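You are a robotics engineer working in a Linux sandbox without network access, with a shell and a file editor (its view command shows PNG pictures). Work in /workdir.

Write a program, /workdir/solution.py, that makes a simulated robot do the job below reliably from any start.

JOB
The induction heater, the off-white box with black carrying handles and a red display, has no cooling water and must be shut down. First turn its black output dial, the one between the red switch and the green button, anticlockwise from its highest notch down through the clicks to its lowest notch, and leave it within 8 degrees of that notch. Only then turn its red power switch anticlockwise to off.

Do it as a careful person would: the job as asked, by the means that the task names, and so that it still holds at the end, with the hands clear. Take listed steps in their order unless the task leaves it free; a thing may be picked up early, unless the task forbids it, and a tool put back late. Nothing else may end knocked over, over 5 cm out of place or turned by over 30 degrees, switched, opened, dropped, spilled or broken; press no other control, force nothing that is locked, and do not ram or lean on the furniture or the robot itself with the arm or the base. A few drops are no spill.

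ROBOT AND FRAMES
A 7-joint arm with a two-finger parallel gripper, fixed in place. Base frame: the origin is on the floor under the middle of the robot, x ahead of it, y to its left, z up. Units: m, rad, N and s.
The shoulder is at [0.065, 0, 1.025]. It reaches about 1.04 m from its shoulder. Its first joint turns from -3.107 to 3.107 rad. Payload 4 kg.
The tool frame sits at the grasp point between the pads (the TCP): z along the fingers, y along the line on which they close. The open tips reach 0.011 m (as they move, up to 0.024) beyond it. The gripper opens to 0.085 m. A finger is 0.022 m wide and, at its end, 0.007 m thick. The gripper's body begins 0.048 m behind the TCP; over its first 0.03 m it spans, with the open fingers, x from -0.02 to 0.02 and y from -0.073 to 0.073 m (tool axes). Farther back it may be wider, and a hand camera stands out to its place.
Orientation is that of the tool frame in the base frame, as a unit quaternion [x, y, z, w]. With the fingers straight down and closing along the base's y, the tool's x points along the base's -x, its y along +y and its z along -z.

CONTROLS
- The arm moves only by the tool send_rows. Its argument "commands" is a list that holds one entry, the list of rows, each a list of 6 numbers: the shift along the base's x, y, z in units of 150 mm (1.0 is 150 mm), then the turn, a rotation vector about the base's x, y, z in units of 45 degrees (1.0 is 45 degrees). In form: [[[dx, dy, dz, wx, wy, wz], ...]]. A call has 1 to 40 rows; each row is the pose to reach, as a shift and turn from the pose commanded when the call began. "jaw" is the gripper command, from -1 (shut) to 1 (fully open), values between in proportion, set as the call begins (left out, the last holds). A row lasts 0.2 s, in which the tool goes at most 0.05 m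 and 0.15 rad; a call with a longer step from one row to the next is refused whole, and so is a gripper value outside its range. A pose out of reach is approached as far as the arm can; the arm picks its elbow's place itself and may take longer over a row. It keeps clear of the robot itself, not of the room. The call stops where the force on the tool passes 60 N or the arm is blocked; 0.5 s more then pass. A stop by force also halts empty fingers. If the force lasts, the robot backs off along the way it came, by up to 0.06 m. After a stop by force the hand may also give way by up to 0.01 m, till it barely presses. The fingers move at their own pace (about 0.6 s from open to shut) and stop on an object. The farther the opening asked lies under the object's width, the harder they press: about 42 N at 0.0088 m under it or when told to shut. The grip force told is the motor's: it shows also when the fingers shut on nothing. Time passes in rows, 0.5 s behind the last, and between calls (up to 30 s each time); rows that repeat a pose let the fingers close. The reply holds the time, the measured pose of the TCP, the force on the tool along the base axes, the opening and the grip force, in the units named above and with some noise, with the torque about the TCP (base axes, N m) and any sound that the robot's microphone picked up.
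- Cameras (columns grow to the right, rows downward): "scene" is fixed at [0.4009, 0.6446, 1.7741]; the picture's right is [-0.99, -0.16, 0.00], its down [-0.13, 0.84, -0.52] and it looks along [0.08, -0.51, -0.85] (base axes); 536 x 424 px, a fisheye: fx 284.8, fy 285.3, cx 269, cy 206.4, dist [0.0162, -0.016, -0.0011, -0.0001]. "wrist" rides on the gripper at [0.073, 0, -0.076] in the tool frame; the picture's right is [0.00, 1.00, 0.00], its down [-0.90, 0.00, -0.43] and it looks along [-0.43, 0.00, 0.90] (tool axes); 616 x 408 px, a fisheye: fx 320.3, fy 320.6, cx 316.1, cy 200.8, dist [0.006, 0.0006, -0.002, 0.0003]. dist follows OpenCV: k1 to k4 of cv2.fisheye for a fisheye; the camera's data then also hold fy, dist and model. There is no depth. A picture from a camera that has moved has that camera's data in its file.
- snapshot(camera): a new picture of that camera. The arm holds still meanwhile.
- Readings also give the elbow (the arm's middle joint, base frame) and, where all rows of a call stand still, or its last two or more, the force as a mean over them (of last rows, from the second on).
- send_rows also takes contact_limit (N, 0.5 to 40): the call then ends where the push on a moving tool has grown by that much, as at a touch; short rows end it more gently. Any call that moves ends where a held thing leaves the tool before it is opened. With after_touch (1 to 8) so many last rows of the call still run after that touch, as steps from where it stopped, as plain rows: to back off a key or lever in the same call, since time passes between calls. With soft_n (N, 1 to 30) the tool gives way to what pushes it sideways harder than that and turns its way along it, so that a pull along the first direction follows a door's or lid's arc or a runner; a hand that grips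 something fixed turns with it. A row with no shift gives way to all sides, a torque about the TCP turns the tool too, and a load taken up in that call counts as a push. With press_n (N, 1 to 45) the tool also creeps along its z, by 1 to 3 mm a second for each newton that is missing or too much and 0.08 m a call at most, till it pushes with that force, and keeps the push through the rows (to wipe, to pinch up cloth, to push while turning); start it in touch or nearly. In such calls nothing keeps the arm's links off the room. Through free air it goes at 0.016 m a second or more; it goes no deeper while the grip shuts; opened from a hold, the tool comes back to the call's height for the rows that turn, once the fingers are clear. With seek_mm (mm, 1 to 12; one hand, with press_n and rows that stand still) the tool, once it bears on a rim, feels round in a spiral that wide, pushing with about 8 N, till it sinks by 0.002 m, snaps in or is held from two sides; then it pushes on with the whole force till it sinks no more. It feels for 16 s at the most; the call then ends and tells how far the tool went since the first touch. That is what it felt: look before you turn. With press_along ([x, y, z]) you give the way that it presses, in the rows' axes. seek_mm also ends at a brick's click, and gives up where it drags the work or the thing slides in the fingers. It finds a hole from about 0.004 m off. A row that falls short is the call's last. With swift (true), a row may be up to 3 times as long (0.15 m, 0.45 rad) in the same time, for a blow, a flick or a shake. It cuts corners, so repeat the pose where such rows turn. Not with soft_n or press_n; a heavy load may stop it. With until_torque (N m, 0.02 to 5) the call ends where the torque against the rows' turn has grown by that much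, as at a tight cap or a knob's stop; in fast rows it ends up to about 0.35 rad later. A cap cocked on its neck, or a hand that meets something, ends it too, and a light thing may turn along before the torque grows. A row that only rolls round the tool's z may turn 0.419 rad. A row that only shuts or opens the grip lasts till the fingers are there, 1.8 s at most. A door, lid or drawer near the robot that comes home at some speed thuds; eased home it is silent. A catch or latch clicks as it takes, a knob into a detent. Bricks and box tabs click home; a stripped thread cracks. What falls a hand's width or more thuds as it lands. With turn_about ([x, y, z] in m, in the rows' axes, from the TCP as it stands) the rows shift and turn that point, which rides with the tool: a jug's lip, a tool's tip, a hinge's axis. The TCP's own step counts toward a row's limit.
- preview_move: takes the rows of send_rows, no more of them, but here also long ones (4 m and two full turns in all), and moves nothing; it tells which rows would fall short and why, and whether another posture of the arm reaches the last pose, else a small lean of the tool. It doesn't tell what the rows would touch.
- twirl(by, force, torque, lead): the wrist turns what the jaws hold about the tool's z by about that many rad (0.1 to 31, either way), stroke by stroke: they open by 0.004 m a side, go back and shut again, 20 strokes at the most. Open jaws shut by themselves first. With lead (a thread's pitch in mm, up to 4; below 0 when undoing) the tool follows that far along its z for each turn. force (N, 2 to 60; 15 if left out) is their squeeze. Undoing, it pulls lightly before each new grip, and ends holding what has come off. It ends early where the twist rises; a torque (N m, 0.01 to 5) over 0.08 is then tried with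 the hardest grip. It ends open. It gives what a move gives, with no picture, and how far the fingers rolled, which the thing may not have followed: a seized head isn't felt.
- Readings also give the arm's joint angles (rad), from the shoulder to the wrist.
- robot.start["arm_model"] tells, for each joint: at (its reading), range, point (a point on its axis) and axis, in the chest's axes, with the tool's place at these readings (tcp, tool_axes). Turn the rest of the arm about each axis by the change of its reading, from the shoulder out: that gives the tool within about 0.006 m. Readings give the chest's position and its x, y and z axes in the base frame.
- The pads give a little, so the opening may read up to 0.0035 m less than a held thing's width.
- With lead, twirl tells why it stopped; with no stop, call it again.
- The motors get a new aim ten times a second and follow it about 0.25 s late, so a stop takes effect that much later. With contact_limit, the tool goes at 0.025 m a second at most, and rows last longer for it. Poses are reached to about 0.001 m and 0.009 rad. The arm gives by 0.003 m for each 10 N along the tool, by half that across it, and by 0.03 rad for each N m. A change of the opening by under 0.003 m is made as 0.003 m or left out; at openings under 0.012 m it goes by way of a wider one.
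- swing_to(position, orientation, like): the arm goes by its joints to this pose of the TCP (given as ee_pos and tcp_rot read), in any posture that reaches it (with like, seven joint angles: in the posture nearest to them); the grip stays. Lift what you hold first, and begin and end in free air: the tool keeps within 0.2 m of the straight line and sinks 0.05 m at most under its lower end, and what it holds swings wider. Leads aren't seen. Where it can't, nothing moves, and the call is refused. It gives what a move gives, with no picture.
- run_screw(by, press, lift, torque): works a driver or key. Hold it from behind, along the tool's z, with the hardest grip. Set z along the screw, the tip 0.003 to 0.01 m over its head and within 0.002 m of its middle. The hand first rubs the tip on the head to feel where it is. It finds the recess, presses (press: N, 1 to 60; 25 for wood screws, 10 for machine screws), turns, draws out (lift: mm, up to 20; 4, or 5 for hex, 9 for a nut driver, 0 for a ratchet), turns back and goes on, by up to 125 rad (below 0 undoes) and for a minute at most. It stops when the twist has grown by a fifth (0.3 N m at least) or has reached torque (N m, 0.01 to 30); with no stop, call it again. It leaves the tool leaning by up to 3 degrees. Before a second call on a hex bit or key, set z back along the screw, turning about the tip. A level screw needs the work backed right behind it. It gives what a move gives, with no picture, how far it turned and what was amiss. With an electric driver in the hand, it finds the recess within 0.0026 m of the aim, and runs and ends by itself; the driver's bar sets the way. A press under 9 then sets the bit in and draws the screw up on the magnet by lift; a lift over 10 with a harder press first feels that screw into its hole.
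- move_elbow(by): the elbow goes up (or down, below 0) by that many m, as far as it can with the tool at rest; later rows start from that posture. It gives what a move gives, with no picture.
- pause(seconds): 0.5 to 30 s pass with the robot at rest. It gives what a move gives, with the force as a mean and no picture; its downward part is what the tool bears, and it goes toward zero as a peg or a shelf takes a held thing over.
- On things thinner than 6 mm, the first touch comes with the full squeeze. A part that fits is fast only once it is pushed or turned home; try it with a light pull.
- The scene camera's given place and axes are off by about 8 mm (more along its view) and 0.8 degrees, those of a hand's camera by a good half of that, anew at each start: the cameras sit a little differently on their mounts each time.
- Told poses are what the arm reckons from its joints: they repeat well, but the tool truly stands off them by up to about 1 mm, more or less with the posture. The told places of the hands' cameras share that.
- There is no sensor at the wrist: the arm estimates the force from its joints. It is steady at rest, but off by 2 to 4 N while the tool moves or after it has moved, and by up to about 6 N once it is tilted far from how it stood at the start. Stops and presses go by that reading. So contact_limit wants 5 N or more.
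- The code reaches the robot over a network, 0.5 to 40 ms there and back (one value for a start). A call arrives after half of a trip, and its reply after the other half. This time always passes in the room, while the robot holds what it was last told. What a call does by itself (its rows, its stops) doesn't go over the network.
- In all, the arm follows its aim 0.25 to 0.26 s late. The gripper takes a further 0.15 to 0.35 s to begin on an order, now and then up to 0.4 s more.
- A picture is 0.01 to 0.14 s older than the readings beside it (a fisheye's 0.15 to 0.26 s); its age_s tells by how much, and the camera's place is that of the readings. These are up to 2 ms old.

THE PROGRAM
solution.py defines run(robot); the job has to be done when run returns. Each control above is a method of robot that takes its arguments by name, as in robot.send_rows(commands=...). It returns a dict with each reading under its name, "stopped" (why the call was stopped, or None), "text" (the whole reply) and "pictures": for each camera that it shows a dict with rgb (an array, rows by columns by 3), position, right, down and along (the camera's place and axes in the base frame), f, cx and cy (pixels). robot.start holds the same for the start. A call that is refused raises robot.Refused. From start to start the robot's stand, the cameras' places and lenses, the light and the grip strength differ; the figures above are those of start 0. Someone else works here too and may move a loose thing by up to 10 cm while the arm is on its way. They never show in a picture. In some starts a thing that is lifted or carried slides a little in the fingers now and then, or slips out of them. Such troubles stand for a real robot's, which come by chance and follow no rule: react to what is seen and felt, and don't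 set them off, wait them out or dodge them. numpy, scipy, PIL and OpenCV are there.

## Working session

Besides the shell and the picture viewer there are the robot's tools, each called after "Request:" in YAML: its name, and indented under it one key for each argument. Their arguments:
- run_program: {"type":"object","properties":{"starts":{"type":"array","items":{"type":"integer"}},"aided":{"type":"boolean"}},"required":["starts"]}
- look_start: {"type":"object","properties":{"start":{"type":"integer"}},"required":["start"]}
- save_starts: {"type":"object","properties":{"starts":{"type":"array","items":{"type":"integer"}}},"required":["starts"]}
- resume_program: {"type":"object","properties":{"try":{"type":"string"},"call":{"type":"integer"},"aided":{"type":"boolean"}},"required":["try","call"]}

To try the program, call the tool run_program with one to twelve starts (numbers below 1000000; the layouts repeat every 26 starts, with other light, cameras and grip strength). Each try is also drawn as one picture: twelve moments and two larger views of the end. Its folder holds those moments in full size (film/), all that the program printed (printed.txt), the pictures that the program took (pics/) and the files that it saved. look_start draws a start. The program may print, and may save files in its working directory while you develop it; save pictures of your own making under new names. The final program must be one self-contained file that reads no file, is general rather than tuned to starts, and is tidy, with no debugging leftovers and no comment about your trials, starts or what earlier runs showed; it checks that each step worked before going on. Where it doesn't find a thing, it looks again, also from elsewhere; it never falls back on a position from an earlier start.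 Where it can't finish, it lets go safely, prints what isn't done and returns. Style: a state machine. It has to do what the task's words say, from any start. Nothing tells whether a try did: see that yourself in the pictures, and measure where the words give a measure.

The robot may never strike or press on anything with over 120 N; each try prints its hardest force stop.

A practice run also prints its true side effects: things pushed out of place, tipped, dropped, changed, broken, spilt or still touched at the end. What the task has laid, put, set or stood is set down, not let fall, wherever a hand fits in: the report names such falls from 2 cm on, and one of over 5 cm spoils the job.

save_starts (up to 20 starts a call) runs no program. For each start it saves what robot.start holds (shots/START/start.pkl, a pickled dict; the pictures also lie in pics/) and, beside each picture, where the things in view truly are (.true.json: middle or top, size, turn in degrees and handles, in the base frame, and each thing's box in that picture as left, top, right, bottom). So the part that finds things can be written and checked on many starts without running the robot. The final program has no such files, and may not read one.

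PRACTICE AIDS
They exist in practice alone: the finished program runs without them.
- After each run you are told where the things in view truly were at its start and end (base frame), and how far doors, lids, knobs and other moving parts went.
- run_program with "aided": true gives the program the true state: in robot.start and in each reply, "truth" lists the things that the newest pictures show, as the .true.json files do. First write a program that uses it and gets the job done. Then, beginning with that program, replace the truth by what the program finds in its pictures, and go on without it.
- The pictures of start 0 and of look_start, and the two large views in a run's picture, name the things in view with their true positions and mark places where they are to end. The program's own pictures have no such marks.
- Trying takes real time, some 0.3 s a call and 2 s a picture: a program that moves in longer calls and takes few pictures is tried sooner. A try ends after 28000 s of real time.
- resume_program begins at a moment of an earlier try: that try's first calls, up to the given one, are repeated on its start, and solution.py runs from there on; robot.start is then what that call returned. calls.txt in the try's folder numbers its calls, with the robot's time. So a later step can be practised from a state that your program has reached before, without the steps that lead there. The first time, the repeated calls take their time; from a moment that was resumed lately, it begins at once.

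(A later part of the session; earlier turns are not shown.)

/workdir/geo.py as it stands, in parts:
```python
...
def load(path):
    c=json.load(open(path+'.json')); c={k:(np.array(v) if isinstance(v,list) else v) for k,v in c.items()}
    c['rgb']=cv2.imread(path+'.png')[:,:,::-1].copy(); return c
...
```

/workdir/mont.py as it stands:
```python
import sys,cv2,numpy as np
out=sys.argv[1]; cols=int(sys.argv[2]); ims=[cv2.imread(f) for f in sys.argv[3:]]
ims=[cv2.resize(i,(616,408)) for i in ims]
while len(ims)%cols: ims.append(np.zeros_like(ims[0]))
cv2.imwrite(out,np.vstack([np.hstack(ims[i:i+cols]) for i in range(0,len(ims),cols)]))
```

View /workdir/pics/m.png

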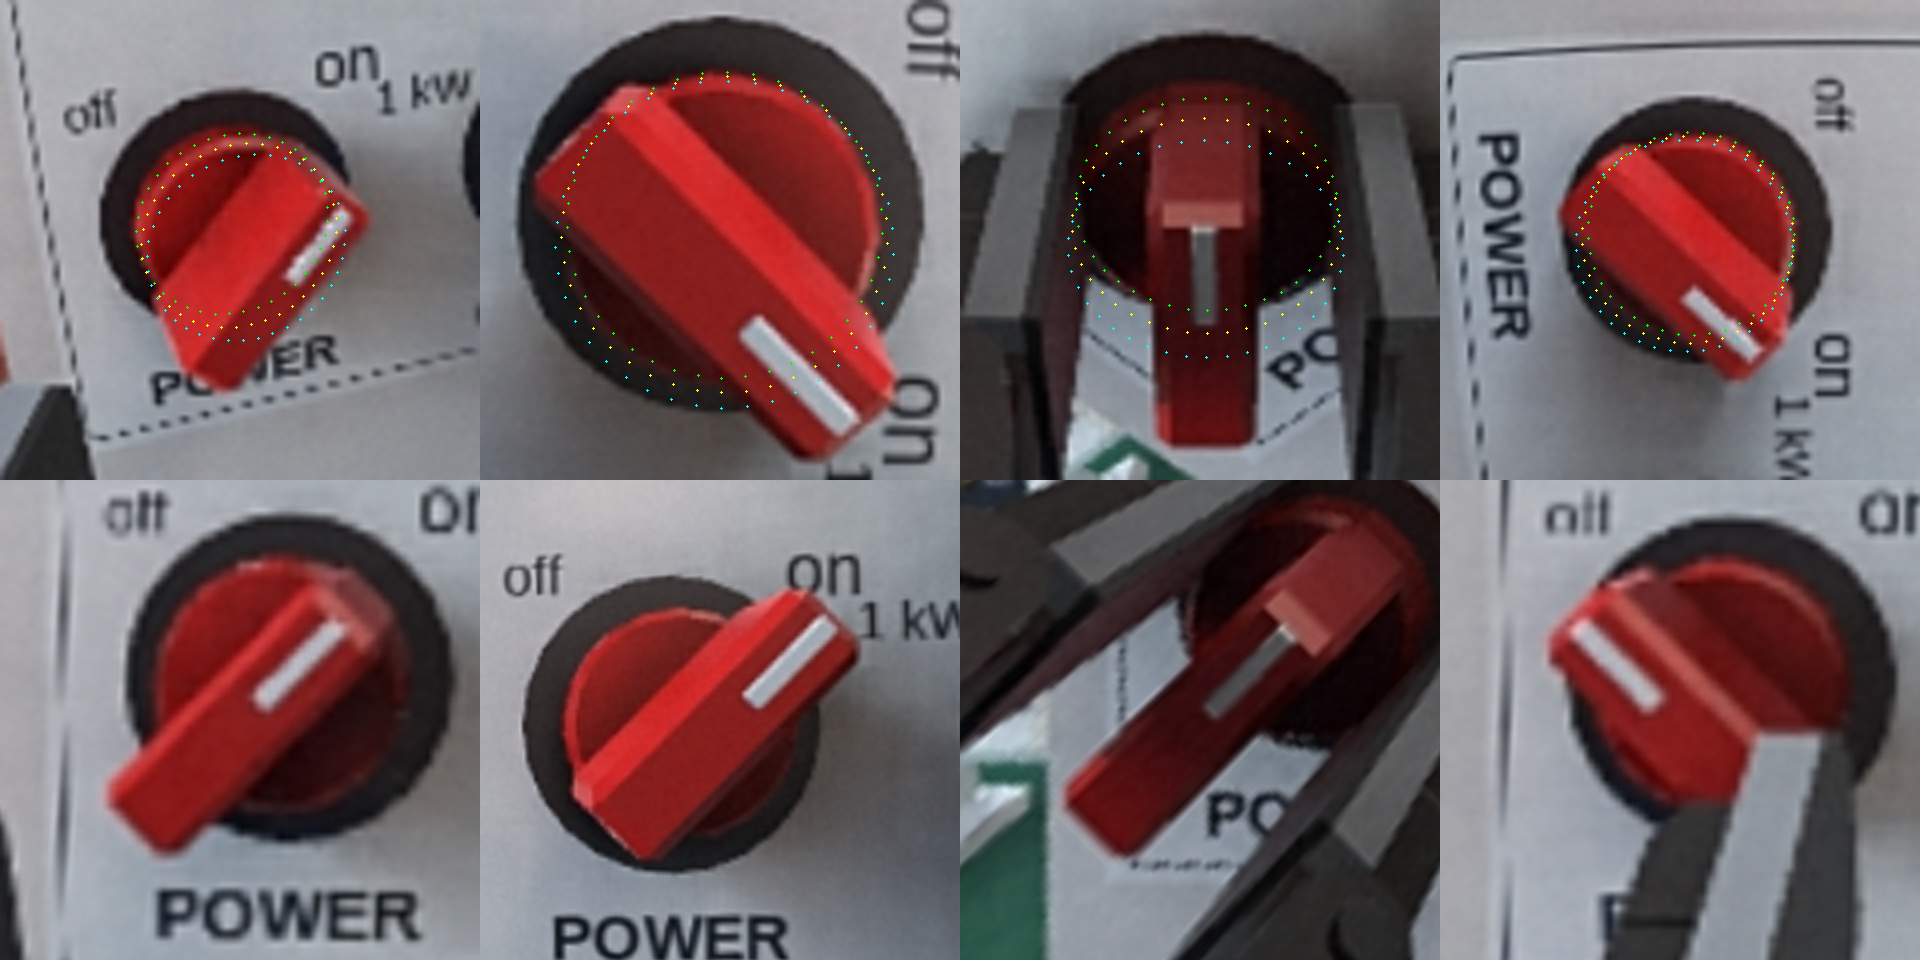

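```bash
cd /workdir; cat > solution.py <<'E'
"""Shut down the induction heater: output dial to its lowest notch, then power switch to off.

The hand camera finds the heater's front panel. Views from several sides give the panel's place
together with the error of the camera's mount. Each knob is then gripped on its axis and turned
by the angle that its pointer shows; the pointer is read again before the next step begins.

Panel coordinates: the origin lies on the face at the dial's axis, x runs to the right, y up, and
"out" is the height over the face. Knob angles and hand rolls are degrees clockwise from upright.
"""
import itertools
from dataclasses import dataclass

import cv2
import numpy as np
from scipy.ndimage import gaussian_filter1d, map_coordinates
from scipy.optimize import least_squares
from scipy.spatial.transform import Rotation

UP = np.array([0.0, 0.0, 1.0])


@dataclass(frozen=True)
class Knob:
    name: str
    x: float            # place of its axis on the panel
    goal: float         # pointer angle to reach
    tolerance: float    # degrees
    is_bar: bool        # a bar is gripped across its pointer, a round knob at any roll
    widths: tuple       # least and most opening of a good grip
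    opening: float      # clears this knob and its neighbours
    grip_out: float     # TCP over the face; keeps the finger tips off the collar and hub


# The heater's front panel.
DIAL = Knob("output dial", 0.0, -60.0, 4.0, False, (0.021, 0.033), 0.043, 0.030)
SWITCH = Knob("power switch", -0.056, -45.0, 5.0, True, (0.004, 0.015), 0.030, 0.034)
BUTTON_X, BUTTON_RADIUS, AIR_SWITCH_X = 0.056, 0.014, 0.112
COLLAR_RADIUS, KNOB_HEIGHT = 0.0188, 0.025
DISPLAY = (-0.0729, 0.0914, 0.0480, 0.0939)     # left, right, bottom, top
LAYOUT = (-0.080, 0.135, -0.026, 0.102)         # encloses the display and the controls

# Hand poses before the panel: x, y, out, then roll, pitch and yaw.
STAND_OFF = (-0.040, 0.0, 0.200, 0, 0, 0)
SURVEY_POSES = [STAND_OFF,
                (-0.050, -0.010, 0.110, 0, 0, -25),
                (-0.010, 0.025, 0.100, -90, 0, 0),
                (-0.020, 0.000, 0.110, 40, 0, 0)]
READING_POSES = [(-0.025, -0.030, 0.090, 0, 15, 0),
                 (-0.010, -0.020, 0.100, 0, 5, 0),
                 (-0.040, -0.045, 0.110, 0, 20, -8)]
CLEAR_OUT = 0.070       # from here outward the fingers pass over all controls

# Folded postures (joints 2 to 7) in which the camera looks outward, each with its headings.
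LOOKOUTS = [((-0.2, 0.0, 2.4, 0.0, -0.55, 0.0), np.radians(np.arange(-135, 136, 45))),
            ((-0.2, 0.0, 2.1, 0.0, -0.15, 0.0), np.radians(np.arange(-120, 121, 30)))]

ROUND_GRIP_ROLL = 45.0  # the whole turn then stays within the wrist's range
OVERTURN = 2.0          # degrees that the pads and the arm give under the twist
TORQUE_LIMIT = 1.0
TOUCH_LIMIT = 10.0
MAX_GRIPS = 4
MAX_FAULTS = 3


class Fault(Exception):
    """A step did not work."""


def wrap(degrees):
    return (degrees + 180.0) % 360.0 - 180.0


# ------------------------------------------------------------------ geometry

class Camera:
    """A fisheye picture; mount holds a shift and a turn in the camera's own axes."""

    def __init__(self, picture, mount=(0.0,) * 6):
        axes = np.column_stack([picture["right"], picture["down"], picture["along"]])
        self.rgb = picture["rgb"]
        self.position = np.asarray(picture["position"]) + axes @ mount[:3]
        self.axes = axes @ Rotation.from_rotvec(mount[3:]).as_matrix()
        self.focal = np.array([picture["f"], picture["fy"]])
        self.centre = np.array([picture["cx"], picture["cy"]])
        self.lens = np.r_[np.asarray(picture["dist"])[::-1], 1.0]

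    def project(self, points):
        local = (points - self.position) @ self.axes
        radius = np.linalg.norm(local[..., :2], axis=-1, keepdims=True) + 1e-12
        angle = np.arctan2(radius, local[..., 2:])
        bent = angle * np.polyval(self.lens, angle ** 2)
        return self.centre + self.focal * bent * local[..., :2] / radius

    def rays(self, pixels):
        offset = (pixels - self.centre) / self.focal
        bent = np.linalg.norm(offset, axis=-1, keepdims=True) + 1e-12
        angle = bent
        for _ in range(4):
            angle = bent / np.polyval(self.lens, angle ** 2)
        return np.concatenate([offset / bent * np.sin(angle), np.cos(angle)], -1) @ self.axes.T


class Panel:
    """An upright face; pose holds its origin and the heading that points into it."""

    def __init__(self, pose):
        self.pose = np.asarray(pose, float)
        self.origin = self.pose[:3]
        self.inward = np.array([np.cos(pose[3]), np.sin(pose[3]), 0.0])
        self.axes = np.array([np.cross(self.inward, UP), UP])

    def point(self, xy, out=0.0):
        return self.origin + np.asarray(xy) @ self.axes - out * self.inward

    def height(self, point):
        return (self.origin - point) @ self.inward

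    def locate(self, camera, pixels):
        rays = camera.rays(pixels)
        reach = self.height(camera.position) / (rays @ self.inward)
        return (camera.position + reach[:, None] * rays - self.origin) @ self.axes.T

    def flatten(self, camera, xy, out=0.0):
        pixels = camera.project(self.point(xy, out)).astype(np.float32)
        return cv2.remap(camera.rgb, pixels[..., 0], pixels[..., 1], cv2.INTER_LINEAR).astype(np.float32)

    def hand_pose(self, x, y, out, roll=0.0, pitch=0.0, yaw=0.0):
        facing = Rotation.from_matrix(np.column_stack([UP, self.axes[0], self.inward]))
        return self.point((x, y), out), facing * Rotation.from_euler("XYZ", [yaw, pitch, roll], degrees=True)


def grid(box, step, margin=0.0):
    """Panel coordinates over a box; rows run along x."""
    xs = np.arange(box[0] - margin, box[1] + margin, step)
    ys = np.arange(box[2] - margin, box[3] + margin, step)
    return np.stack(np.meshgrid(xs, ys), -1)


def outline():
    """Points on the rims of the display and the collars, and their outward normals."""
    left, right, bottom, top = DISPLAY
    marks = []
    for x in np.linspace(left + 0.008, right - 0.008, 24):
        marks += [(x, bottom, 0, -1), (x, top, 0, 1)]
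    for y in np.linspace(bottom + 0.007, top - 0.007, 10):
        marks += [(left, y, -1, 0), (right, y, 1, 0)]
    for x, angle in itertools.product((SWITCH.x, DIAL.x, AIR_SWITCH_X), np.arange(32) * np.pi / 16):
        cos, sin = np.cos(angle), np.sin(angle)
        marks.append((x + COLLAR_RADIUS * cos, COLLAR_RADIUS * sin, cos, sin))
    return np.hsplit(np.array(marks), 2)


RIM_POINTS, RIM_NORMALS = outline()


# ------------------------------------------------------------------ vision

def match_layout(camera, panel, margin=0.025, step=0.0015):
    """How well the picture shows the panel's dark parts on its pale face, and how far shifted."""
    x, y = np.moveaxis(grid(LAYOUT, step), -1, 0)
    dark = (x > DISPLAY[0]) & (x < DISPLAY[1]) & (y > DISPLAY[2]) & (y < DISPLAY[3])
    dark |= np.hypot(x - BUTTON_X, y) < BUTTON_RADIUS
    for centre in (SWITCH.x, DIAL.x, AIR_SWITCH_X):
        dark |= np.hypot(x - centre, y) < COLLAR_RADIUS
    flat = panel.flatten(camera, grid(LAYOUT, step, margin))
    pale = np.maximum(2 * flat.min(-1) - flat.max(-1), 0)
    scores = cv2.matchTemplate(pale, (~dark).astype(np.float32), cv2.TM_CCOEFF_NORMED)
    _, score, _, place = cv2.minMaxLoc(scores)
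    return score, np.array(place) * step - margin


def find_rims(camera, panel, reach, shift=0.0, step=0.0001):
    """Indices of the rim points with a dark-to-light edge within reach, and the edges' pixels."""
    offsets = np.arange(-reach, reach, step)
    lines = (RIM_POINTS + shift)[:, None] + offsets[:, None] * RIM_NORMALS[:, None]
    pixels = camera.project(panel.point(lines))
    profiles = map_coordinates(camera.rgb[..., 1].astype(float), [pixels[..., 1], pixels[..., 0]],
                               order=1, cval=np.nan)
    slopes = gaussian_filter1d(profiles, 5, axis=1, order=1)
    slopes[np.isnan(slopes).any(1)] = 0
    best, strength = slopes.argmax(1), slopes.max(1)
    found = np.flatnonzero((strength > 0.3 * np.percentile(strength, 75))
                           & (best > 5) & (best < len(offsets) - 6))
    return found, pixels[found, best[found]]


def blobs(camera, mask):
    """The ray and the solid angle of each patch of the mask."""
    _, _, stats, centres = cv2.connectedComponentsWithStats(mask.astype(np.uint8))
    return [(camera.rays(centre), area / camera.focal.prod())
            for centre, area in zip(centres[1:], stats[1:, cv2.CC_STAT_AREA]) if area >= 15]


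def guess_panels(camera):
    """Panels, best first, that would put a red patch at the switch and a green one at the button."""
    red, green, blue = np.moveaxis(cv2.GaussianBlur(camera.rgb, (0, 0), 0.8).astype(float), -1, 0)
    reds = blobs(camera, (red > 1.7 * np.maximum(green, blue)) & (red > 45))
    greens = blobs(camera, (green > 1.4 * red) & (green > 1.1 * blue) & (green > 45))
    guesses = []
    for (red_ray, red_size), (green_ray, green_size) in itertools.product(reds, greens):
        if max(red_ray[2], green_ray[2]) > -0.05:
            continue
        # Both lie at one height, a known distance apart.
        switch, button = red_ray / -red_ray[2], green_ray / -green_ray[2]
        drop = (BUTTON_X - SWITCH.x) / (np.linalg.norm(button - switch) + 1e-9)
        switch, button = switch * drop, button * drop
        inward = np.cross(UP, button - switch) / (BUTTON_X - SWITCH.x)
        areas = np.array([red_size * switch @ switch, green_size * button @ button])
        if inward @ red_ray < 0.25 or areas.min() < 1e-4 or areas.max() > 2e-3:
            continue
        origin = camera.position + (switch + button) / 2 + inward * KNOB_HEIGHT / 3
        panel = Panel([*origin, np.arctan2(inward[1], inward[0])])
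        guesses.append((match_layout(camera, panel)[0], panel))
    return [panel for _, panel in sorted(guesses, key=lambda guess: -guess[0])[:3]]


def read_pointer(camera, panel, knob, step=0.0002):
    """The angle of the white stroke on the knob's top, or None."""
    xy = grid((0, 0, 0, 0), step, 0.017)
    white = panel.flatten(camera, xy + (knob.x, 0), KNOB_HEIGHT).min(-1)
    ground, peak = np.percentile(white[np.linalg.norm(xy, axis=-1) < 0.011], [40, 98.5])
    count, labels = cv2.connectedComponents((white > (ground + peak) / 2).astype(np.uint8))
    for label in range(1, count):
        patch = xy[labels == label]
        middle = patch.mean(0)
        if not (8e-6 < len(patch) * step ** 2 < 5e-5 and 0.005 < np.linalg.norm(middle) < 0.011):
            continue
        spread, directions = np.linalg.eigh(np.cov(patch.T))
        along = directions[:, 1] * np.sign(directions[:, 1] @ middle)
        angle, bearing = np.degrees(np.arctan2(*along)), np.degrees(np.arctan2(*middle))
        if spread[1] > 4 * spread[0] and abs(wrap(angle - bearing)) < 12:
            return angle
    return None


def display_is_lit(camera, panel):
    flat = panel.flatten(camera, grid(DISPLAY, 0.001, -0.008))
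    return np.mean(flat[..., 0] - flat[..., 1] > 60) > 0.05


class Survey:
    """The panel's pose and the camera's mount, fitted to the rims seen in all accepted pictures."""

    MOUNT_SPREAD = np.array([0.005, 0.005, 0.012, 0.01, 0.01, 0.01])
    RIM_SPREAD = 0.0005

    def __init__(self, panel):
        self.panel = panel
        self.mount = np.zeros(6)
        self.views = []

    def camera(self, picture):
        return Camera(picture, self.mount)

    def add(self, picture):
        """Take the picture into the fit if it shows the panel; tell whether it does."""
        score, shift = match_layout(self.camera(picture), self.panel)
        if score < 0.5:
            return False
        values = np.r_[self.panel.pose, self.mount]
        for reach in (0.009, 0.005, 0.003):
            view = (picture, *find_rims(Camera(picture, values[4:]), Panel(values[:4]), reach, shift))
            views, shift = self.views + [view], 0.0
            values = least_squares(self._costs, values, x_scale=0.01, args=(views,), max_nfev=40).x
        for view in views:
            if np.sum(np.abs(self._misses(values, view)) < 0.001) < 0.45 * len(RIM_POINTS):
                return False
        self.panel, self.mount, self.views = Panel(values[:4]), values[4:], views
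        return True

    @staticmethod
    def _misses(values, view):
        picture, found, pixels = view
        seen = Panel(values[:4]).locate(Camera(picture, values[4:]), pixels)
        return np.sum((seen - RIM_POINTS[found]) * RIM_NORMALS[found], axis=1)

    def _costs(self, values, views):
        misses = np.concatenate([self._misses(values, view) for view in views]) / self.RIM_SPREAD
        robust = np.sign(misses) * np.sqrt(np.log1p(misses ** 2))
        return np.r_[0.4 * robust, values[4:] / self.MOUNT_SPREAD]


# ------------------------------------------------------------------ motion

class Arm:
    """The robot's controls in metres and rotations; keeps the newest readings."""

    SETTLE_ROWS = 2     # pictures lag behind the readings, so every move ends at rest

    def __init__(self, robot):
        self.robot = robot
        self.readings = robot.start

    @property
    def position(self):
        return np.array(self.readings["ee_pos"])

    @property
    def rotation(self):
        return Rotation.from_quat(self.readings["tcp_rot"])

    def heading_of(self, point):
        """The angle of the first joint that points the arm at the point."""
        offset = point - self.robot.start["chest position"] - self.robot.start["arm_model"]["point"][0]
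        return np.arctan2(offset[1], offset[0])

    def picture(self):
        return self.robot.snapshot(camera="wrist")["pictures"]["wrist"]

    def send(self, shift, turn, stride=0.03, arc=0.12, **options):
        count = int(max(np.linalg.norm(shift) / stride, np.linalg.norm(turn) / arc)) + 1
        last = np.r_[np.divide(shift, 0.15), np.divide(turn, np.pi / 4)]
        count = min(count, 40 - self.SETTLE_ROWS)
        rows = [(last * min(row / count, 1)).tolist() for row in range(1, count + 1 + self.SETTLE_ROWS)]
        self.readings = self.robot.send_rows(commands=[rows], **options)

    def move(self, position, rotation, **options):
        self.send(position - self.position, (rotation * self.rotation.inv()).as_rotvec(), **options)
        if self.readings["stopped"]:
            raise Fault(f"the hand was stopped: {self.readings['stopped']}")
        if np.linalg.norm(position - self.position) > 0.006 or (rotation * self.rotation.inv()).magnitude() > 0.06:
            raise Fault("the hand fell short of its pose")

    def set_opening(self, width):
        self.readings = self.robot.send_rows(commands=[[[0.0] * 6] * 5], jaw=width / 0.0425 - 1)
        return self.readings["width"]

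    def pose_at(self, joints):
        model = self.robot.start["arm_model"]
        position, rotation = np.array(model["tcp"]), Rotation.from_matrix(np.transpose(model["tool_axes"]))
        for angle, at, point, axis in reversed(list(zip(joints, model["at"], model["point"], model["axis"]))):
            turn = Rotation.from_rotvec(np.multiply(axis, angle - at))
            position, rotation = turn.apply(position - point) + point, turn * rotation
        return position + self.robot.start["chest position"], rotation

    def pan(self, heading, posture):
        """Bring the folded arm round to a heading in short swings; tell whether it got there."""
        begin = self.heading_of(self.position)
        for angle in np.linspace(begin, heading, int(abs(heading - begin) / 0.9) + 2)[1:]:
            joints = [float(angle), *posture]
            position, rotation = self.pose_at(joints)
            try:
                self.readings = self.robot.swing_to(position=position.tolist(),
                                                    orientation=rotation.as_quat().tolist(), like=joints)
            except self.robot.Refused:
                return False
            if self.readings["stopped"]:
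                raise Fault(f"the arm was stopped: {self.readings['stopped']}")
        self.readings = self.robot.pause(seconds=0.5)
        return True


# ------------------------------------------------------------------ the job

class Job:
    """A state machine: each state is a method that returns the next state, or None at the end."""

    def __init__(self, robot):
        self.robot = robot
        self.arm = Arm(robot)
        self.survey = None
        self.knob = DIAL            # the knob being worked on
        self.angle = None           # its pointer as last read
        self.left = [DIAL, SWITCH]  # knobs not yet seen at their goals
        self.grips = {DIAL: 0, SWITCH: 0}
        self.faults = 0

    def run(self):
        state = self.search
        while state:
            try:
                state = state()
            except (Fault, self.robot.Refused) as fault:
                print(f"{state.__name__}: {fault}")
                self.faults += 1
                if state == self.finish:
                    state = self.report
                else:
                    state = self.recover if self.faults <= MAX_FAULTS else self.finish

    def go(self, *pose, **options):
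        self.arm.move(*self.survey.panel.hand_pose(*pose), **options)

    def let_go(self):
        """If the fingers are among the controls, open them and draw them straight out."""
        panel = self.survey.panel
        if panel.height(self.arm.position) > CLEAR_OUT - 0.005:
            return
        if not any(self.arm.set_opening(self.knob.opening) > self.knob.opening - 0.005 for _ in range(3)):
            raise Fault("the fingers did not open")
        way_out = (panel.height(self.arm.position) - CLEAR_OUT) * panel.inward
        self.arm.move(self.arm.position + way_out, self.arm.rotation, stride=0.012)

    def search(self):
        """Look all round, nearest headings first, until a picture shows the panel."""
        self.survey = None
        for posture, headings in LOOKOUTS:
            begin = self.arm.heading_of(self.arm.position)
            for heading in sorted(headings, key=lambda angle: abs(angle - begin)):
                if not self.arm.pan(heading, posture):
                    continue
                picture = self.arm.picture()
                for survey in map(Survey, guess_panels(Camera(picture))):
                    if survey.add(picture):
                        bearing = self.arm.heading_of(survey.panel.origin)
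                        if abs(bearing - heading) > 0.3 and not self.arm.pan(bearing, posture):
                            raise Fault("the arm cannot face the heater")
                        self.survey = survey
                        return self.measure
        raise Fault("the heater's panel is not in sight")

    def measure(self):
        """View the panel with the hand rolled and tilted, which tells its place from the mount's error."""
        for pose in SURVEY_POSES:
            self.go(*pose)
            if not any(self.survey.add(self.arm.picture()) for _ in range(2)):
                raise Fault("the panel is not where it was seen")
        print(f"panel found, dial's foot at {self.survey.panel.origin.round(4)}")
        return self.inspect

    def inspect(self):
        """Read both pointers and take up the first knob that is not at its goal."""
        for pose in READING_POSES:
            self.go(*pose)
            picture = self.arm.picture()
            if not self.survey.add(picture):
                continue
            camera, panel = self.survey.camera(picture), self.survey.panel
            angles = {knob: read_pointer(camera, panel, knob) for knob in (DIAL, SWITCH)}
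            if None not in angles.values():
                break
        else:
            raise Fault("the pointers cannot be read")
        lit = display_is_lit(camera, panel)
        print(f"dial at {angles[DIAL]:.1f} deg, switch at {angles[SWITCH]:.1f} deg, display {'lit' if lit else 'dark'}")
        self.left = [knob for knob, angle in angles.items()
                     if abs(angle - knob.goal) > knob.tolerance or (knob is SWITCH and lit)]
        if not self.left or self.grips[self.left[0]] >= MAX_GRIPS:
            return self.finish
        self.knob, self.angle = self.left[0], angles[self.left[0]]
        return self.grip

    def grip(self):
        knob = self.knob
        self.grips[knob] += 1
        roll = self.angle if knob.is_bar else ROUND_GRIP_ROLL
        self.go(knob.x, 0, CLEAR_OUT, roll)
        if abs(self.arm.set_opening(knob.opening) - knob.opening) > 0.005:
            raise Fault("the fingers did not take their opening")
        self.go(knob.x, 0, knob.grip_out, roll, stride=0.005, contact_limit=TOUCH_LIMIT)
        width = self.arm.set_opening(0.0)
        if not knob.widths[0] < width < knob.widths[1]:
            raise Fault(f"the fingers shut to {width:.4f} m, which is not the {knob.name}")
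        return self.turn

    def turn(self):
        """Roll the hand about the knob's axis; a rising twist ends the turn, so nothing is forced."""
        sweep = self.knob.goal - self.angle - OVERTURN
        self.arm.send(np.zeros(3), np.radians(sweep) * self.survey.panel.inward, arc=0.07, until_torque=TORQUE_LIMIT)
        stopped = self.arm.readings["stopped"]
        print(f"{self.knob.name} turned by {sweep:.0f} deg" + (f", ended early: {stopped}" if stopped else ""))
        return self.release

    def release(self):
        self.let_go()
        return self.inspect

    def recover(self):
        """Get clear and begin again with a fresh look."""
        if self.survey:
            self.let_go()
            self.go(*STAND_OFF)
        return self.search

    def finish(self):
        if self.survey:
            self.let_go()
            self.go(*STAND_OFF)
        return self.report

    def report(self):
        if self.left:
            print("not done: " + ", ".join(f"the {knob.name} is not confirmed at its goal" for knob in self.left))
        else:
            print("done: the output dial is at its lowest notch and the power switch is off")
        return None


def run(robot):
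    Job(robot).run()
E
cat > off.py <<'E'
import pickle,time,numpy as np,solution as S
np.set_printoptions(precision=1,suppress=True,linewidth=200)
sh=[s['pictures']['wrist'] for s in pickle.load(open('runs/005_start0/shots.pkl','rb'))]
T=np.array([.572,.649,1.123,np.pi/2])
print(len(S.guess_panels(S.Camera(sh[0]))))
t=time.time();g=S.guess_panels(S.Camera(sh[1]));print(time.time()-t,[((p.pose-T)*1000,S.match_layout(S.Camera(sh[1]),p)) for p in g])
sv=S.Survey(g[0])
for i in (1,2,8,7,4,5,12,16):
    t=time.time();sc=S.match_layout(sv.camera(sh[i]),sv.panel);ok=sv.add(sh[i]);c=sv.camera(sh[i])
    print(i,ok,round(sc[0],2),sc[1]*1000,(sv.panel.pose-T)*1000,sv.mount*1000,round(time.time()-t,2),S.read_pointer(c,sv.panel,S.DIAL),S.read_pointer(c,sv.panel,S.SWITCH),S.display_is_lit(c,sv.panel))
p=S.Panel(T);print(p.hand_pose(0,0,0,0,20,0)[1].as_matrix()*10,p.hand_pose(0,0,0,0,0,-25)[1].as_matrix()*10)
E
python3 off.py
```

```text
0
0.05760049819946289 [(array([ 8.4, 13.6, -5.7, 30.1]), (0.8930903673171997, array([ 0., -0.]))), (array([-148.9, -323.3,  142.1,   95.8]), (0.32944536209106445, array([0., 0.]))), (array([-162.6, -309.6,  147.8, -233.2]), (0.307450532913208, array([ 0., -0.])))]
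1 True 0.89 [ 3.5 -2.5] [10.6 14.3 -9.1  1.7] [ 0.  -0.   0.  -4.4 -1.8  3.1] 0.07 None 51.13591567240936 True
2 True 0.92 [-13.   2.] [ 0.8  0.5 -0.4  3.4] [  2.7   1.9 -17.4  -1.7  -2.3   4.2] 0.09 57.79041443558209 45.39545562793181 True
8 True 0.88 [ 0.5 -1. ] [ 0.6  0.7 -0.4  2.4] [  2.6   1.7 -17.5  -2.4  -2.5   4.3] 0.15 None 45.22237558414441 True
7 True 0.87 [0.5 0.5] [0.2 0.6 0.1 3.5] [  2.1   1.3 -17.6  -2.2  -2.1   3.4] 0.15 None 44.358839229359006 True
4 True 0.66 [ 0.5 -1. ] [0.2 0.6 0.1 3. ] [  2.1   1.2 -17.7  -2.6  -2.1   3.7] 0.15 58.82023301307689 46.38627359127621 True
5 True 0.91 [0.5 0.5] [0.2 0.3 0.  2.5] [  2.    1.4 -17.8  -2.5  -1.5   3.8] 0.21 59.60264712617455 45.83823349194978 True
12 True 0.9 [0.5 0.5] [0.2 0.  0.  2.3] [  1.9   1.5 -18.   -2.5  -1.1   4. ] 0.22 -60.48035197364789 45.086135055490836 True
16 True 0.89 [0.5 0.5] [0.2 0.  0.  2.1] [  1.9   1.5 -18.   -2.6  -1.2   4.1] 0.2 -60.30619754279634 None False
[[ 0.  10.   0. ]
 [-3.4  0.   9.4]
 [ 9.4  0.   3.4]] [[ 0.   9.1  4.2]
 [ 0.  -4.2  9.1]
 [10.   0.  -0. ]]
```

Request:
run_program:
  starts: [1,2,5,13]

```text
start 1: the program ran to its end; ended at 77 s after 35 calls; force stops 0; side effects: none; picture: runs/006_start1/film.png
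truly, at the start (base frame, m): induction heater output dial middle [0.622, 0.637, 1.123], turned to 120.0 degrees (shut 0.0, open 120.0); induction heater power switch middle [0.566, 0.637, 1.123], turned to 90.0 degrees (shut 0.0, open 90.0)
truly, at the end (base frame, m): induction heater output dial middle [0.622, 0.637, 1.123], turned to 0.0 degrees (shut 0.0, open 120.0); induction heater power switch middle [0.566, 0.637, 1.123], turned to -0.0 degrees (shut 0.0, open 90.0); induction heater start button middle [0.678, 0.644, 1.123], slid to -0.0 (shut 0.0, open 0.004); induction heater air switch middle [0.734, 0.637, 1.123], turned to 0.0 degrees (shut 0.0, open 90.0)
truly, parts that move: induction heater output dial turns from 0 (shut) to 120 (open) degrees: 120 at the start, -0 to 120 on the way, 0 at the end; induction heater power switch turns from 0 (shut) to 90 (open) degrees: 90 at the start, -0 to 90 on the way, -0 at the end; induction heater start button slides from 0 (shut) to 4 (open) mm: -0 at the start, -0 to -0 on the way, -0 at the end; induction heater air switch turns from 0 (shut) to 90 (open) degrees: 0 at the start, 0 to 0 on the way, 0 at the end
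panel found, dial's foot at [0.6212 0.6495 1.124 ]
dial at 61.8 deg, switch at 44.2 deg, display lit
output dial turned by -124 deg
dial at -60.1 deg, switch at 44.1 deg, display lit
power switch turned by -91 deg
dial at -59.6 deg, switch at -45.2 deg, display dark
done: the output dial is at its lowest notch and the power switch is off

start 2: the program ran to its end; ended at 77 s after 38 calls; force stops 0; side effects: none; picture: runs/006_start2/film.png
truly, at the start (base frame, m): induction heater output dial middle [0.622, 0.587, 1.123], turned to 120.0 degrees (shut 0.0, open 120.0); induction heater power switch middle [0.566, 0.587, 1.123], turned to 90.0 degrees (shut 0.0, open 90.0)
truly, at the end (base frame, m): induction heater output dial middle [0.622, 0.587, 1.123], turned to 0.1 degrees (shut 0.0, open 120.0); induction heater power switch middle [0.566, 0.587, 1.123], turned to -0.0 degrees (shut 0.0, open 90.0); induction heater start button middle [0.678, 0.594, 1.123], slid to -0.0 (shut 0.0, open 0.004); induction heater air switch middle [0.734, 0.587, 1.123], turned to 0.0 degrees (shut 0.0, open 90.0)
truly, parts that move: induction heater output dial turns from 0 (shut) to 120 (open) degrees: 120 at the start, -0 to 120 on the way, 0.1 at the end; induction heater power switch turns from 0 (shut) to 90 (open) degrees: 90 at the start, -0 to 90 on the way, -0 at the end; induction heater start button slides from 0 (shut) to 4 (open) mm: -0 at the start, -0 to -0 on the way, -0 at the end; induction heater air switch turns from 0 (shut) to 90 (open) degrees: 0 at the start, 0 to 0 on the way, 0 at the end
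panel found, dial's foot at [0.6222 0.5984 1.1234]
dial at 59.1 deg, switch at 45.0 deg, display lit
output dial turned by -121 deg
dial at -59.7 deg, switch at 44.8 deg, display lit
power switch turned by -92 deg
dial at -59.4 deg, switch at -45.3 deg, display dark
done: the output dial is at its lowest notch and the power switch is off

start 5: the program ran to its end; ended at 76 s after 37 calls; force stops 0; side effects: none; picture: runs/006_start5/film.png
truly, at the start (base frame, m): induction heater output dial middle [0.637, -0.572, 1.123], turned to 120.0 degrees (shut 0.0, open 120.0); induction heater power switch middle [0.637, -0.516, 1.123], turned to 90.0 degrees (shut 0.0, open 90.0)
truly, at the end (base frame, m): induction heater output dial middle [0.637, -0.572, 1.123], turned to 0.0 degrees (shut 0.0, open 120.0); induction heater power switch middle [0.637, -0.516, 1.123], turned to -0.0 degrees (shut 0.0, open 90.0); induction heater start button middle [0.644, -0.628, 1.123], slid to -0.0 (shut 0.0, open 0.004); induction heater air switch middle [0.637, -0.684, 1.123], turned to 0.0 degrees (shut 0.0, open 90.0)
truly, parts that move: induction heater output dial turns from 0 (shut) to 120 (open) degrees: 120 at the start, 0 to 120 on the way, 0 at the end; induction heater power switch turns from 0 (shut) to 90 (open) degrees: 90 at the start, -0 to 90 on the way, -0 at the end; induction heater start button slides from 0 (shut) to 4 (open) mm: -0 at the start, -0 to -0 on the way, -0 at the end; induction heater air switch turns from 0 (shut) to 90 (open) degrees: 0 at the start, 0 to 0 on the way, 0 at the end
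panel found, dial's foot at [ 0.6482 -0.5719  1.1231]
dial at 58.7 deg, switch at 45.1 deg, display lit
output dial turned by -121 deg
dial at -59.6 deg, switch at 45.7 deg, display lit
power switch turned by -93 deg
dial at -59.6 deg, switch at -44.8 deg, display dark
done: the output dial is at its lowest notch and the power switch is off

start 13: the program ran to its end; ended at 75 s after 36 calls; force stops 0; side effects: none; picture: runs/006_start13/film.png
truly, at the start (base frame, m): induction heater output dial middle [0.622, 0.587, 1.123], turned to 120.0 degrees (shut 0.0, open 120.0); induction heater power switch middle [0.566, 0.587, 1.123], turned to 90.0 degrees (shut 0.0, open 90.0)
truly, at the end (base frame, m): induction heater output dial middle [0.622, 0.587, 1.123], turned to -0.0 degrees (shut 0.0, open 120.0); induction heater power switch middle [0.566, 0.587, 1.123], turned to -0.0 degrees (shut 0.0, open 90.0); induction heater start button middle [0.678, 0.594, 1.123], slid to -0.0 (shut 0.0, open 0.004); induction heater air switch middle [0.734, 0.587, 1.123], turned to 0.0 degrees (shut 0.0, open 90.0)
truly, parts that move: induction heater output dial turns from 0 (shut) to 120 (open) degrees: 120 at the start, 0 to 120 on the way, -0 at the end; induction heater power switch turns from 0 (shut) to 90 (open) degrees: 90 at the start, -0 to 90 on the way, -0 at the end; induction heater start button slides from 0 (shut) to 4 (open) mm: -0 at the start, -0 to -0 on the way, -0 at the end; induction heater air switch turns from 0 (shut) to 90 (open) degrees: 0 at the start, 0 to 0 on the way, 0 at the end
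panel found, dial's foot at [0.6218 0.5983 1.1227]
dial at 59.0 deg, switch at 45.4 deg, display lit
output dial turned by -121 deg
dial at -60.1 deg, switch at 45.4 deg, display lit
power switch turned by -92 deg
dial at -61.7 deg, switch at -45.2 deg, display dark
done: the output dial is at its lowest notch and the power switch is off
```

View /workdir/runs/006_start5/film.png

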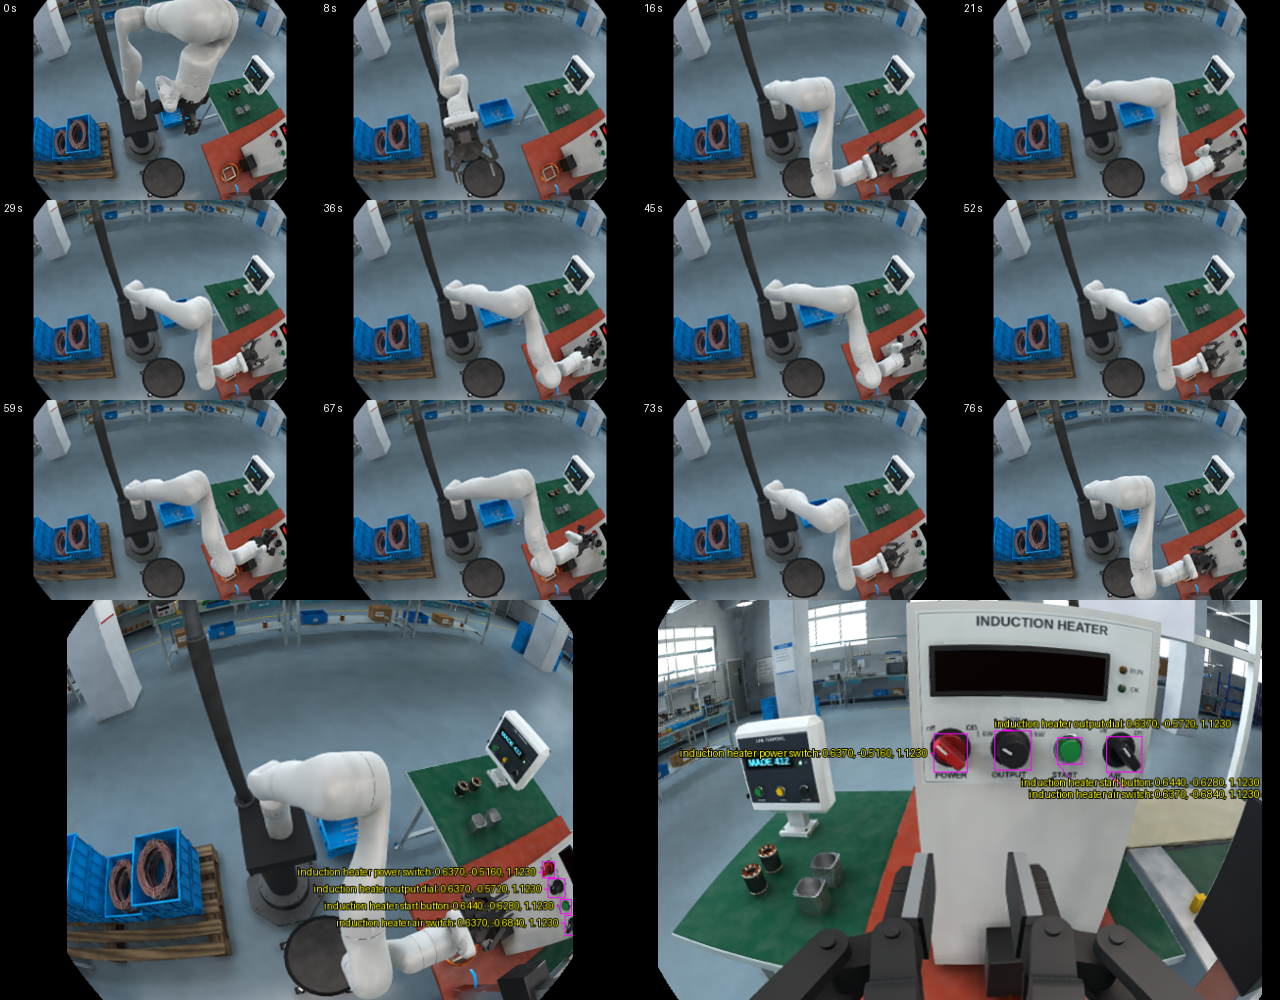

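```bash
cd /workdir; cat runs/006_start2/calls.txt | tr '\n' ';'; python3 mont.py pics/m.png 3 $(ls runs/006_start13/pics/*wrist.png | tail -n 9); python3 -c "
import cv2;i=cv2.imread('pics/m.png');cv2.imwrite('pics/m.png',cv2.resize(i,None,fx=.75,fy=.75,interpolation=cv2.INTER_AREA))"
```

```text
1 7.8 s swing_to;2 8.8 s pause;3 8.8 s snapshot;4 11.4 s swing_to;5 12.4 s pause;6 12.4 s snapshot;7 15.6 s send_rows;8 15.6 s snapshot;9 17.4 s send_rows;10 17.4 s snapshot;11 21.3 s send_rows;12 21.3 s snapshot;13 26.2 s send_rows;14 26.2 s snapshot;15 28.6 s send_rows;16 28.7 s snapshot;17 31.2 s send_rows;18 33.1 s send_rows;19 35.8 s send_rows;20 37.9 s send_rows;21 45.0 s send_rows;22 47.0 s send_rows;23 48.7 s send_rows;24 52.0 s send_rows;25 52.0 s snapshot;26 54.5 s send_rows;27 56.4 s send_rows;28 58.9 s send_rows;29 61.0 s send_rows;30 67.0 s send_rows;31 68.9 s send_rows;32 70.6 s send_rows;33 73.1 s send_rows;34 73.1 s snapshot;35 74.7 s send_rows;36 74.7 s snapshot;37 76.7 s send_rows;
```

View /workdir/pics/m.png

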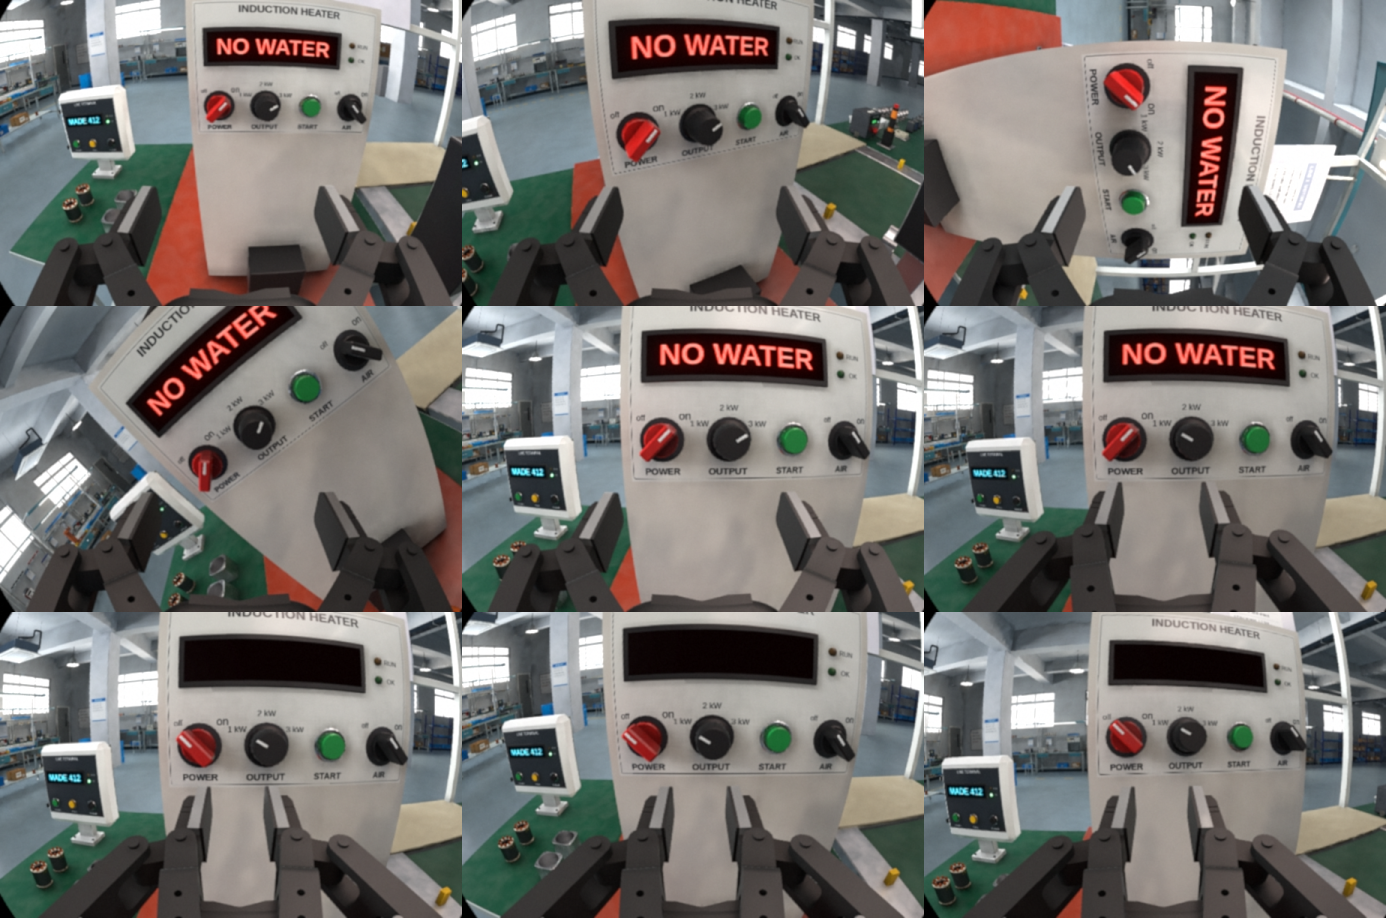

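```bash
cd /workdir; cat > replay.py <<'E'
import sys,glob,numpy as np,cv2,solution as S
from geo import load
np.set_printoptions(precision=1,suppress=True,linewidth=200)
def replay(d,verbose=True):
    fs=sorted(glob.glob(d+'/pics/*_wrist.png'))[1:]; sv=None; out=[]
    for f in fs:
        p=load(f[:-4])
        if sv is None:
            for s in map(S.Survey,S.guess_panels(S.Camera(p))):
                if s.add(p): sv=s;break
            continue
        ok=sv.add(p); out.append((f,p,ok))
    return sv,out
if __name__=='__main__':
    tiles=[]
    for d in sys.argv[1:]:
        sv,out=replay(d); print(d,sv.mount*1000)
        for f,p,ok in out[4:]:
            c=sv.camera(p); a=[S.read_pointer(c,sv.panel,k) for k in (S.DIAL,S.SWITCH)]
            print('  ',f[-13:],ok,a)
            for k,x in zip((S.DIAL,S.SWITCH),a):
                if x is None:
                    xy=S.grid((0,0,0,0),.0002,.017); fl=sv.panel.flatten(c,xy+(k.x,0),S.KNOB_HEIGHT);w=fl.min(-1)
                    g,pk=np.percentile(w[np.linalg.norm(xy,axis=-1)<.011],[40,98.5])
                    tiles.append(np.vstack([fl[::-1,:,::-1],np.dstack([w[::-1]]*3),np.dstack([(w[::-1]>(g+pk)/2)*255]*3)]).astype(np.uint8))
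    if tiles: cv2.imwrite('pics/m.png',np.hstack(tiles[:9]))
E
python3 replay.py runs/006_start*
```

```text
runs/006_start1 [-2.3 -3.8 -6.6 -9.5  3.9 12.2]
   020_wrist.png True [np.float64(62.03987131645268), np.float64(44.74043239150494)]
   032_wrist.png True [np.float64(-60.011421715759774), np.float64(43.96701150369794)]
   044_wrist.png True [np.float64(-59.648459435705384), np.float64(-45.17591499233978)]
runs/006_start13 [-0.5  2.5 -5.8  0.3  4.3  6.2]
   016_wrist.png True [np.float64(58.58798642249819), np.float64(45.54834289380341)]
   029_wrist.png True [np.float64(-59.944441225771996), np.float64(45.52251819334332)]
   041_wrist.png True [np.float64(-60.43338398036407), None]
   043_wrist.png True [np.float64(-58.63779271847388), None]
   045_wrist.png True [np.float64(-61.74963242897022), np.float64(-45.19743696504203)]
runs/006_start2 [-0.9 -0.5 10.8 -7.1  2.1  1.9]
   021_wrist.png True [np.float64(59.3441059301563), np.float64(44.9017752842289)]
   033_wrist.png True [np.float64(-59.975960047208275), np.float64(44.88339396948783)]
   045_wrist.png True [np.float64(-60.67636617126072), None]
   047_wrist.png True [np.float64(-59.40177046266322), np.float64(-45.25642047492739)]
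runs/006_start5 [-1.1 -6.2  1.9  2.   4.9 12.6]
   020_wrist.png True [np.float64(58.937149714940524), np.float64(45.07687226292718)]
   032_wrist.png True [np.float64(-59.65559475172271), np.float64(45.345347729153325)]
   044_wrist.png True [np.float64(-60.18944806327325), None]
   046_wrist.png True [np.float64(-59.59701228008845), np.float64(-44.77302792660688)]
```

View /workdir/pics/m.png

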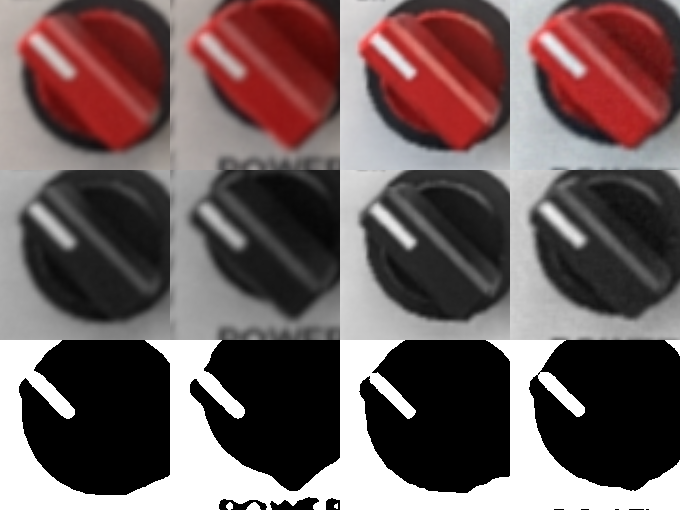

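```bash
cd /workdir; python3 - <<'E'
s=open('solution.py').read()
old=s[s.index("    xy = grid((0, 0, 0, 0), step, 0.017)"):s.index("    for label in range(1, count):")]
new='''    xy = grid((0, 0, 0, 0), step, 0.020)
    white = panel.flatten(camera, xy + (knob.x, 0), KNOB_HEIGHT).min(-1)
    # Only what is bright and narrow counts, so that the pale face behind the knob drops out.
    disc = cv2.getStructuringElement(cv2.MORPH_ELLIPSE, (int(0.006 / step) | 1,) * 2)
    narrow = cv2.morphologyEx(white, cv2.MORPH_TOPHAT, disc) * (np.linalg.norm(xy, axis=-1) < 0.0125)
    count, labels = cv2.connectedComponents((narrow > 0.55 * np.percentile(narrow, 99.7)).astype(np.uint8))
'''
s=s.replace(old,new).replace("spread[1] > 4 * spread[0]","spread[1] > 3 * spread[0]")
open('solution.py','w').write(s)
E
cat > stress.py <<'E'
import sys,glob,numpy as np,cv2,solution as S
from geo import load
from replay import replay
rng=np.random.default_rng(0)
def degr(p,kind):
    a=p['rgb'].astype(np.float32)
    if kind=='blur': a=cv2.GaussianBlur(a,(0,0),1.2)
    if kind=='dark': a=a*.5+rng.normal(0,4,a.shape)
    if kind=='bright': a=a*1.5+10
    if kind=='warm': a=a*[1.18,1,.8]
    if kind=='cold': a=a*[.82,1,1.2]
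    if kind=='green': a=a*[.9,1.12,.9]
    if kind=='noise': a=a+rng.normal(0,10,a.shape)
    if kind=='pale': a=.7*a+.3*a.mean(-1,keepdims=True)
    return dict(p,rgb=a.clip(0,255).astype(np.uint8))
dirs=sys.argv[1:]
for kind in ('none','blur','dark','bright','warm','cold','green','noise','pale'):
    nf=0;rej=0;errs=[];none=0;dp=[];litbad=0;first=[]
    for d in dirs:
        fs=sorted(glob.glob(d+'/pics/*_wrist.png'))[1:]; sv=None;k=0
        for i,f in enumerate(fs):
            p=degr(load(f[:-4]),kind)
            if sv is None:
                for s in map(S.Survey,S.guess_panels(S.Camera(p))):
                    if s.add(p): sv=s;first.append(i);break
                continue
            ok=sv.add(p);rej+=not ok;k+=1
            if k==4:
                T=np.array([[.572,.649,1.123],[.622,.649,1.123],[.622,.599,1.123],[.649,-.572,1.123]]);dp.append(np.linalg.norm(T-sv.panel.origin,axis=1).min())
            if k>4 and ok:
                c=sv.camera(p)
                for kn in (S.DIAL,S.SWITCH):
                    a=S.read_pointer(c,sv.panel,kn)
                    if a is None: none+=1
                    else: errs.append(abs(a)+kn.goal)
                if a is not None: litbad+=(a>0)!=S.display_is_lit(c,sv.panel)
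        nf+=sv is None
    print(f'{kind:7s} notfound {nf} first {"".join(map(str,first))} rejected {rej} pos max {max(dp)*1000:.1f} unread {none}/{none+len(errs)} angle sd {np.std(errs):.2f} max {np.abs(errs).max():.1f} litbad {litbad}',flush=True)
E
python3 stress.py runs/006_start*
```

```text
none    notfound 0 first 1011 rejected 0 pos max 1.4 unread 0/32 angle sd 0.78 max 2.0 litbad 0
blur    notfound 0 first 1011 rejected 0 pos max 1.3 unread 0/32 angle sd 0.78 max 2.1 litbad 0
dark    notfound 0 first 2111 rejected 0 pos max 1.8 unread 0/28 angle sd 0.68 max 1.7 litbad 2
bright  notfound 0 first 1011 rejected 0 pos max 1.4 unread 0/32 angle sd 0.78 max 1.9 litbad 0
warm    notfound 0 first 1011 rejected 0 pos max 1.4 unread 0/32 angle sd 0.79 max 2.0 litbad 0
cold    notfound 0 first 1011 rejected 0 pos max 1.4 unread 0/32 angle sd 0.76 max 1.9 litbad 0
green   notfound 0 first 1011 rejected 0 pos max 1.3 unread 0/32 angle sd 0.75 max 2.0 litbad 0
noise   notfound 0 first 1011 rejected 0 pos max 1.4 unread 0/32 angle sd 0.76 max 2.0 litbad 0
pale    notfound 0 first 1011 rejected 0 pos max 1.3 unread 0/32 angle sd 0.75 max 1.9 litbad 0
```

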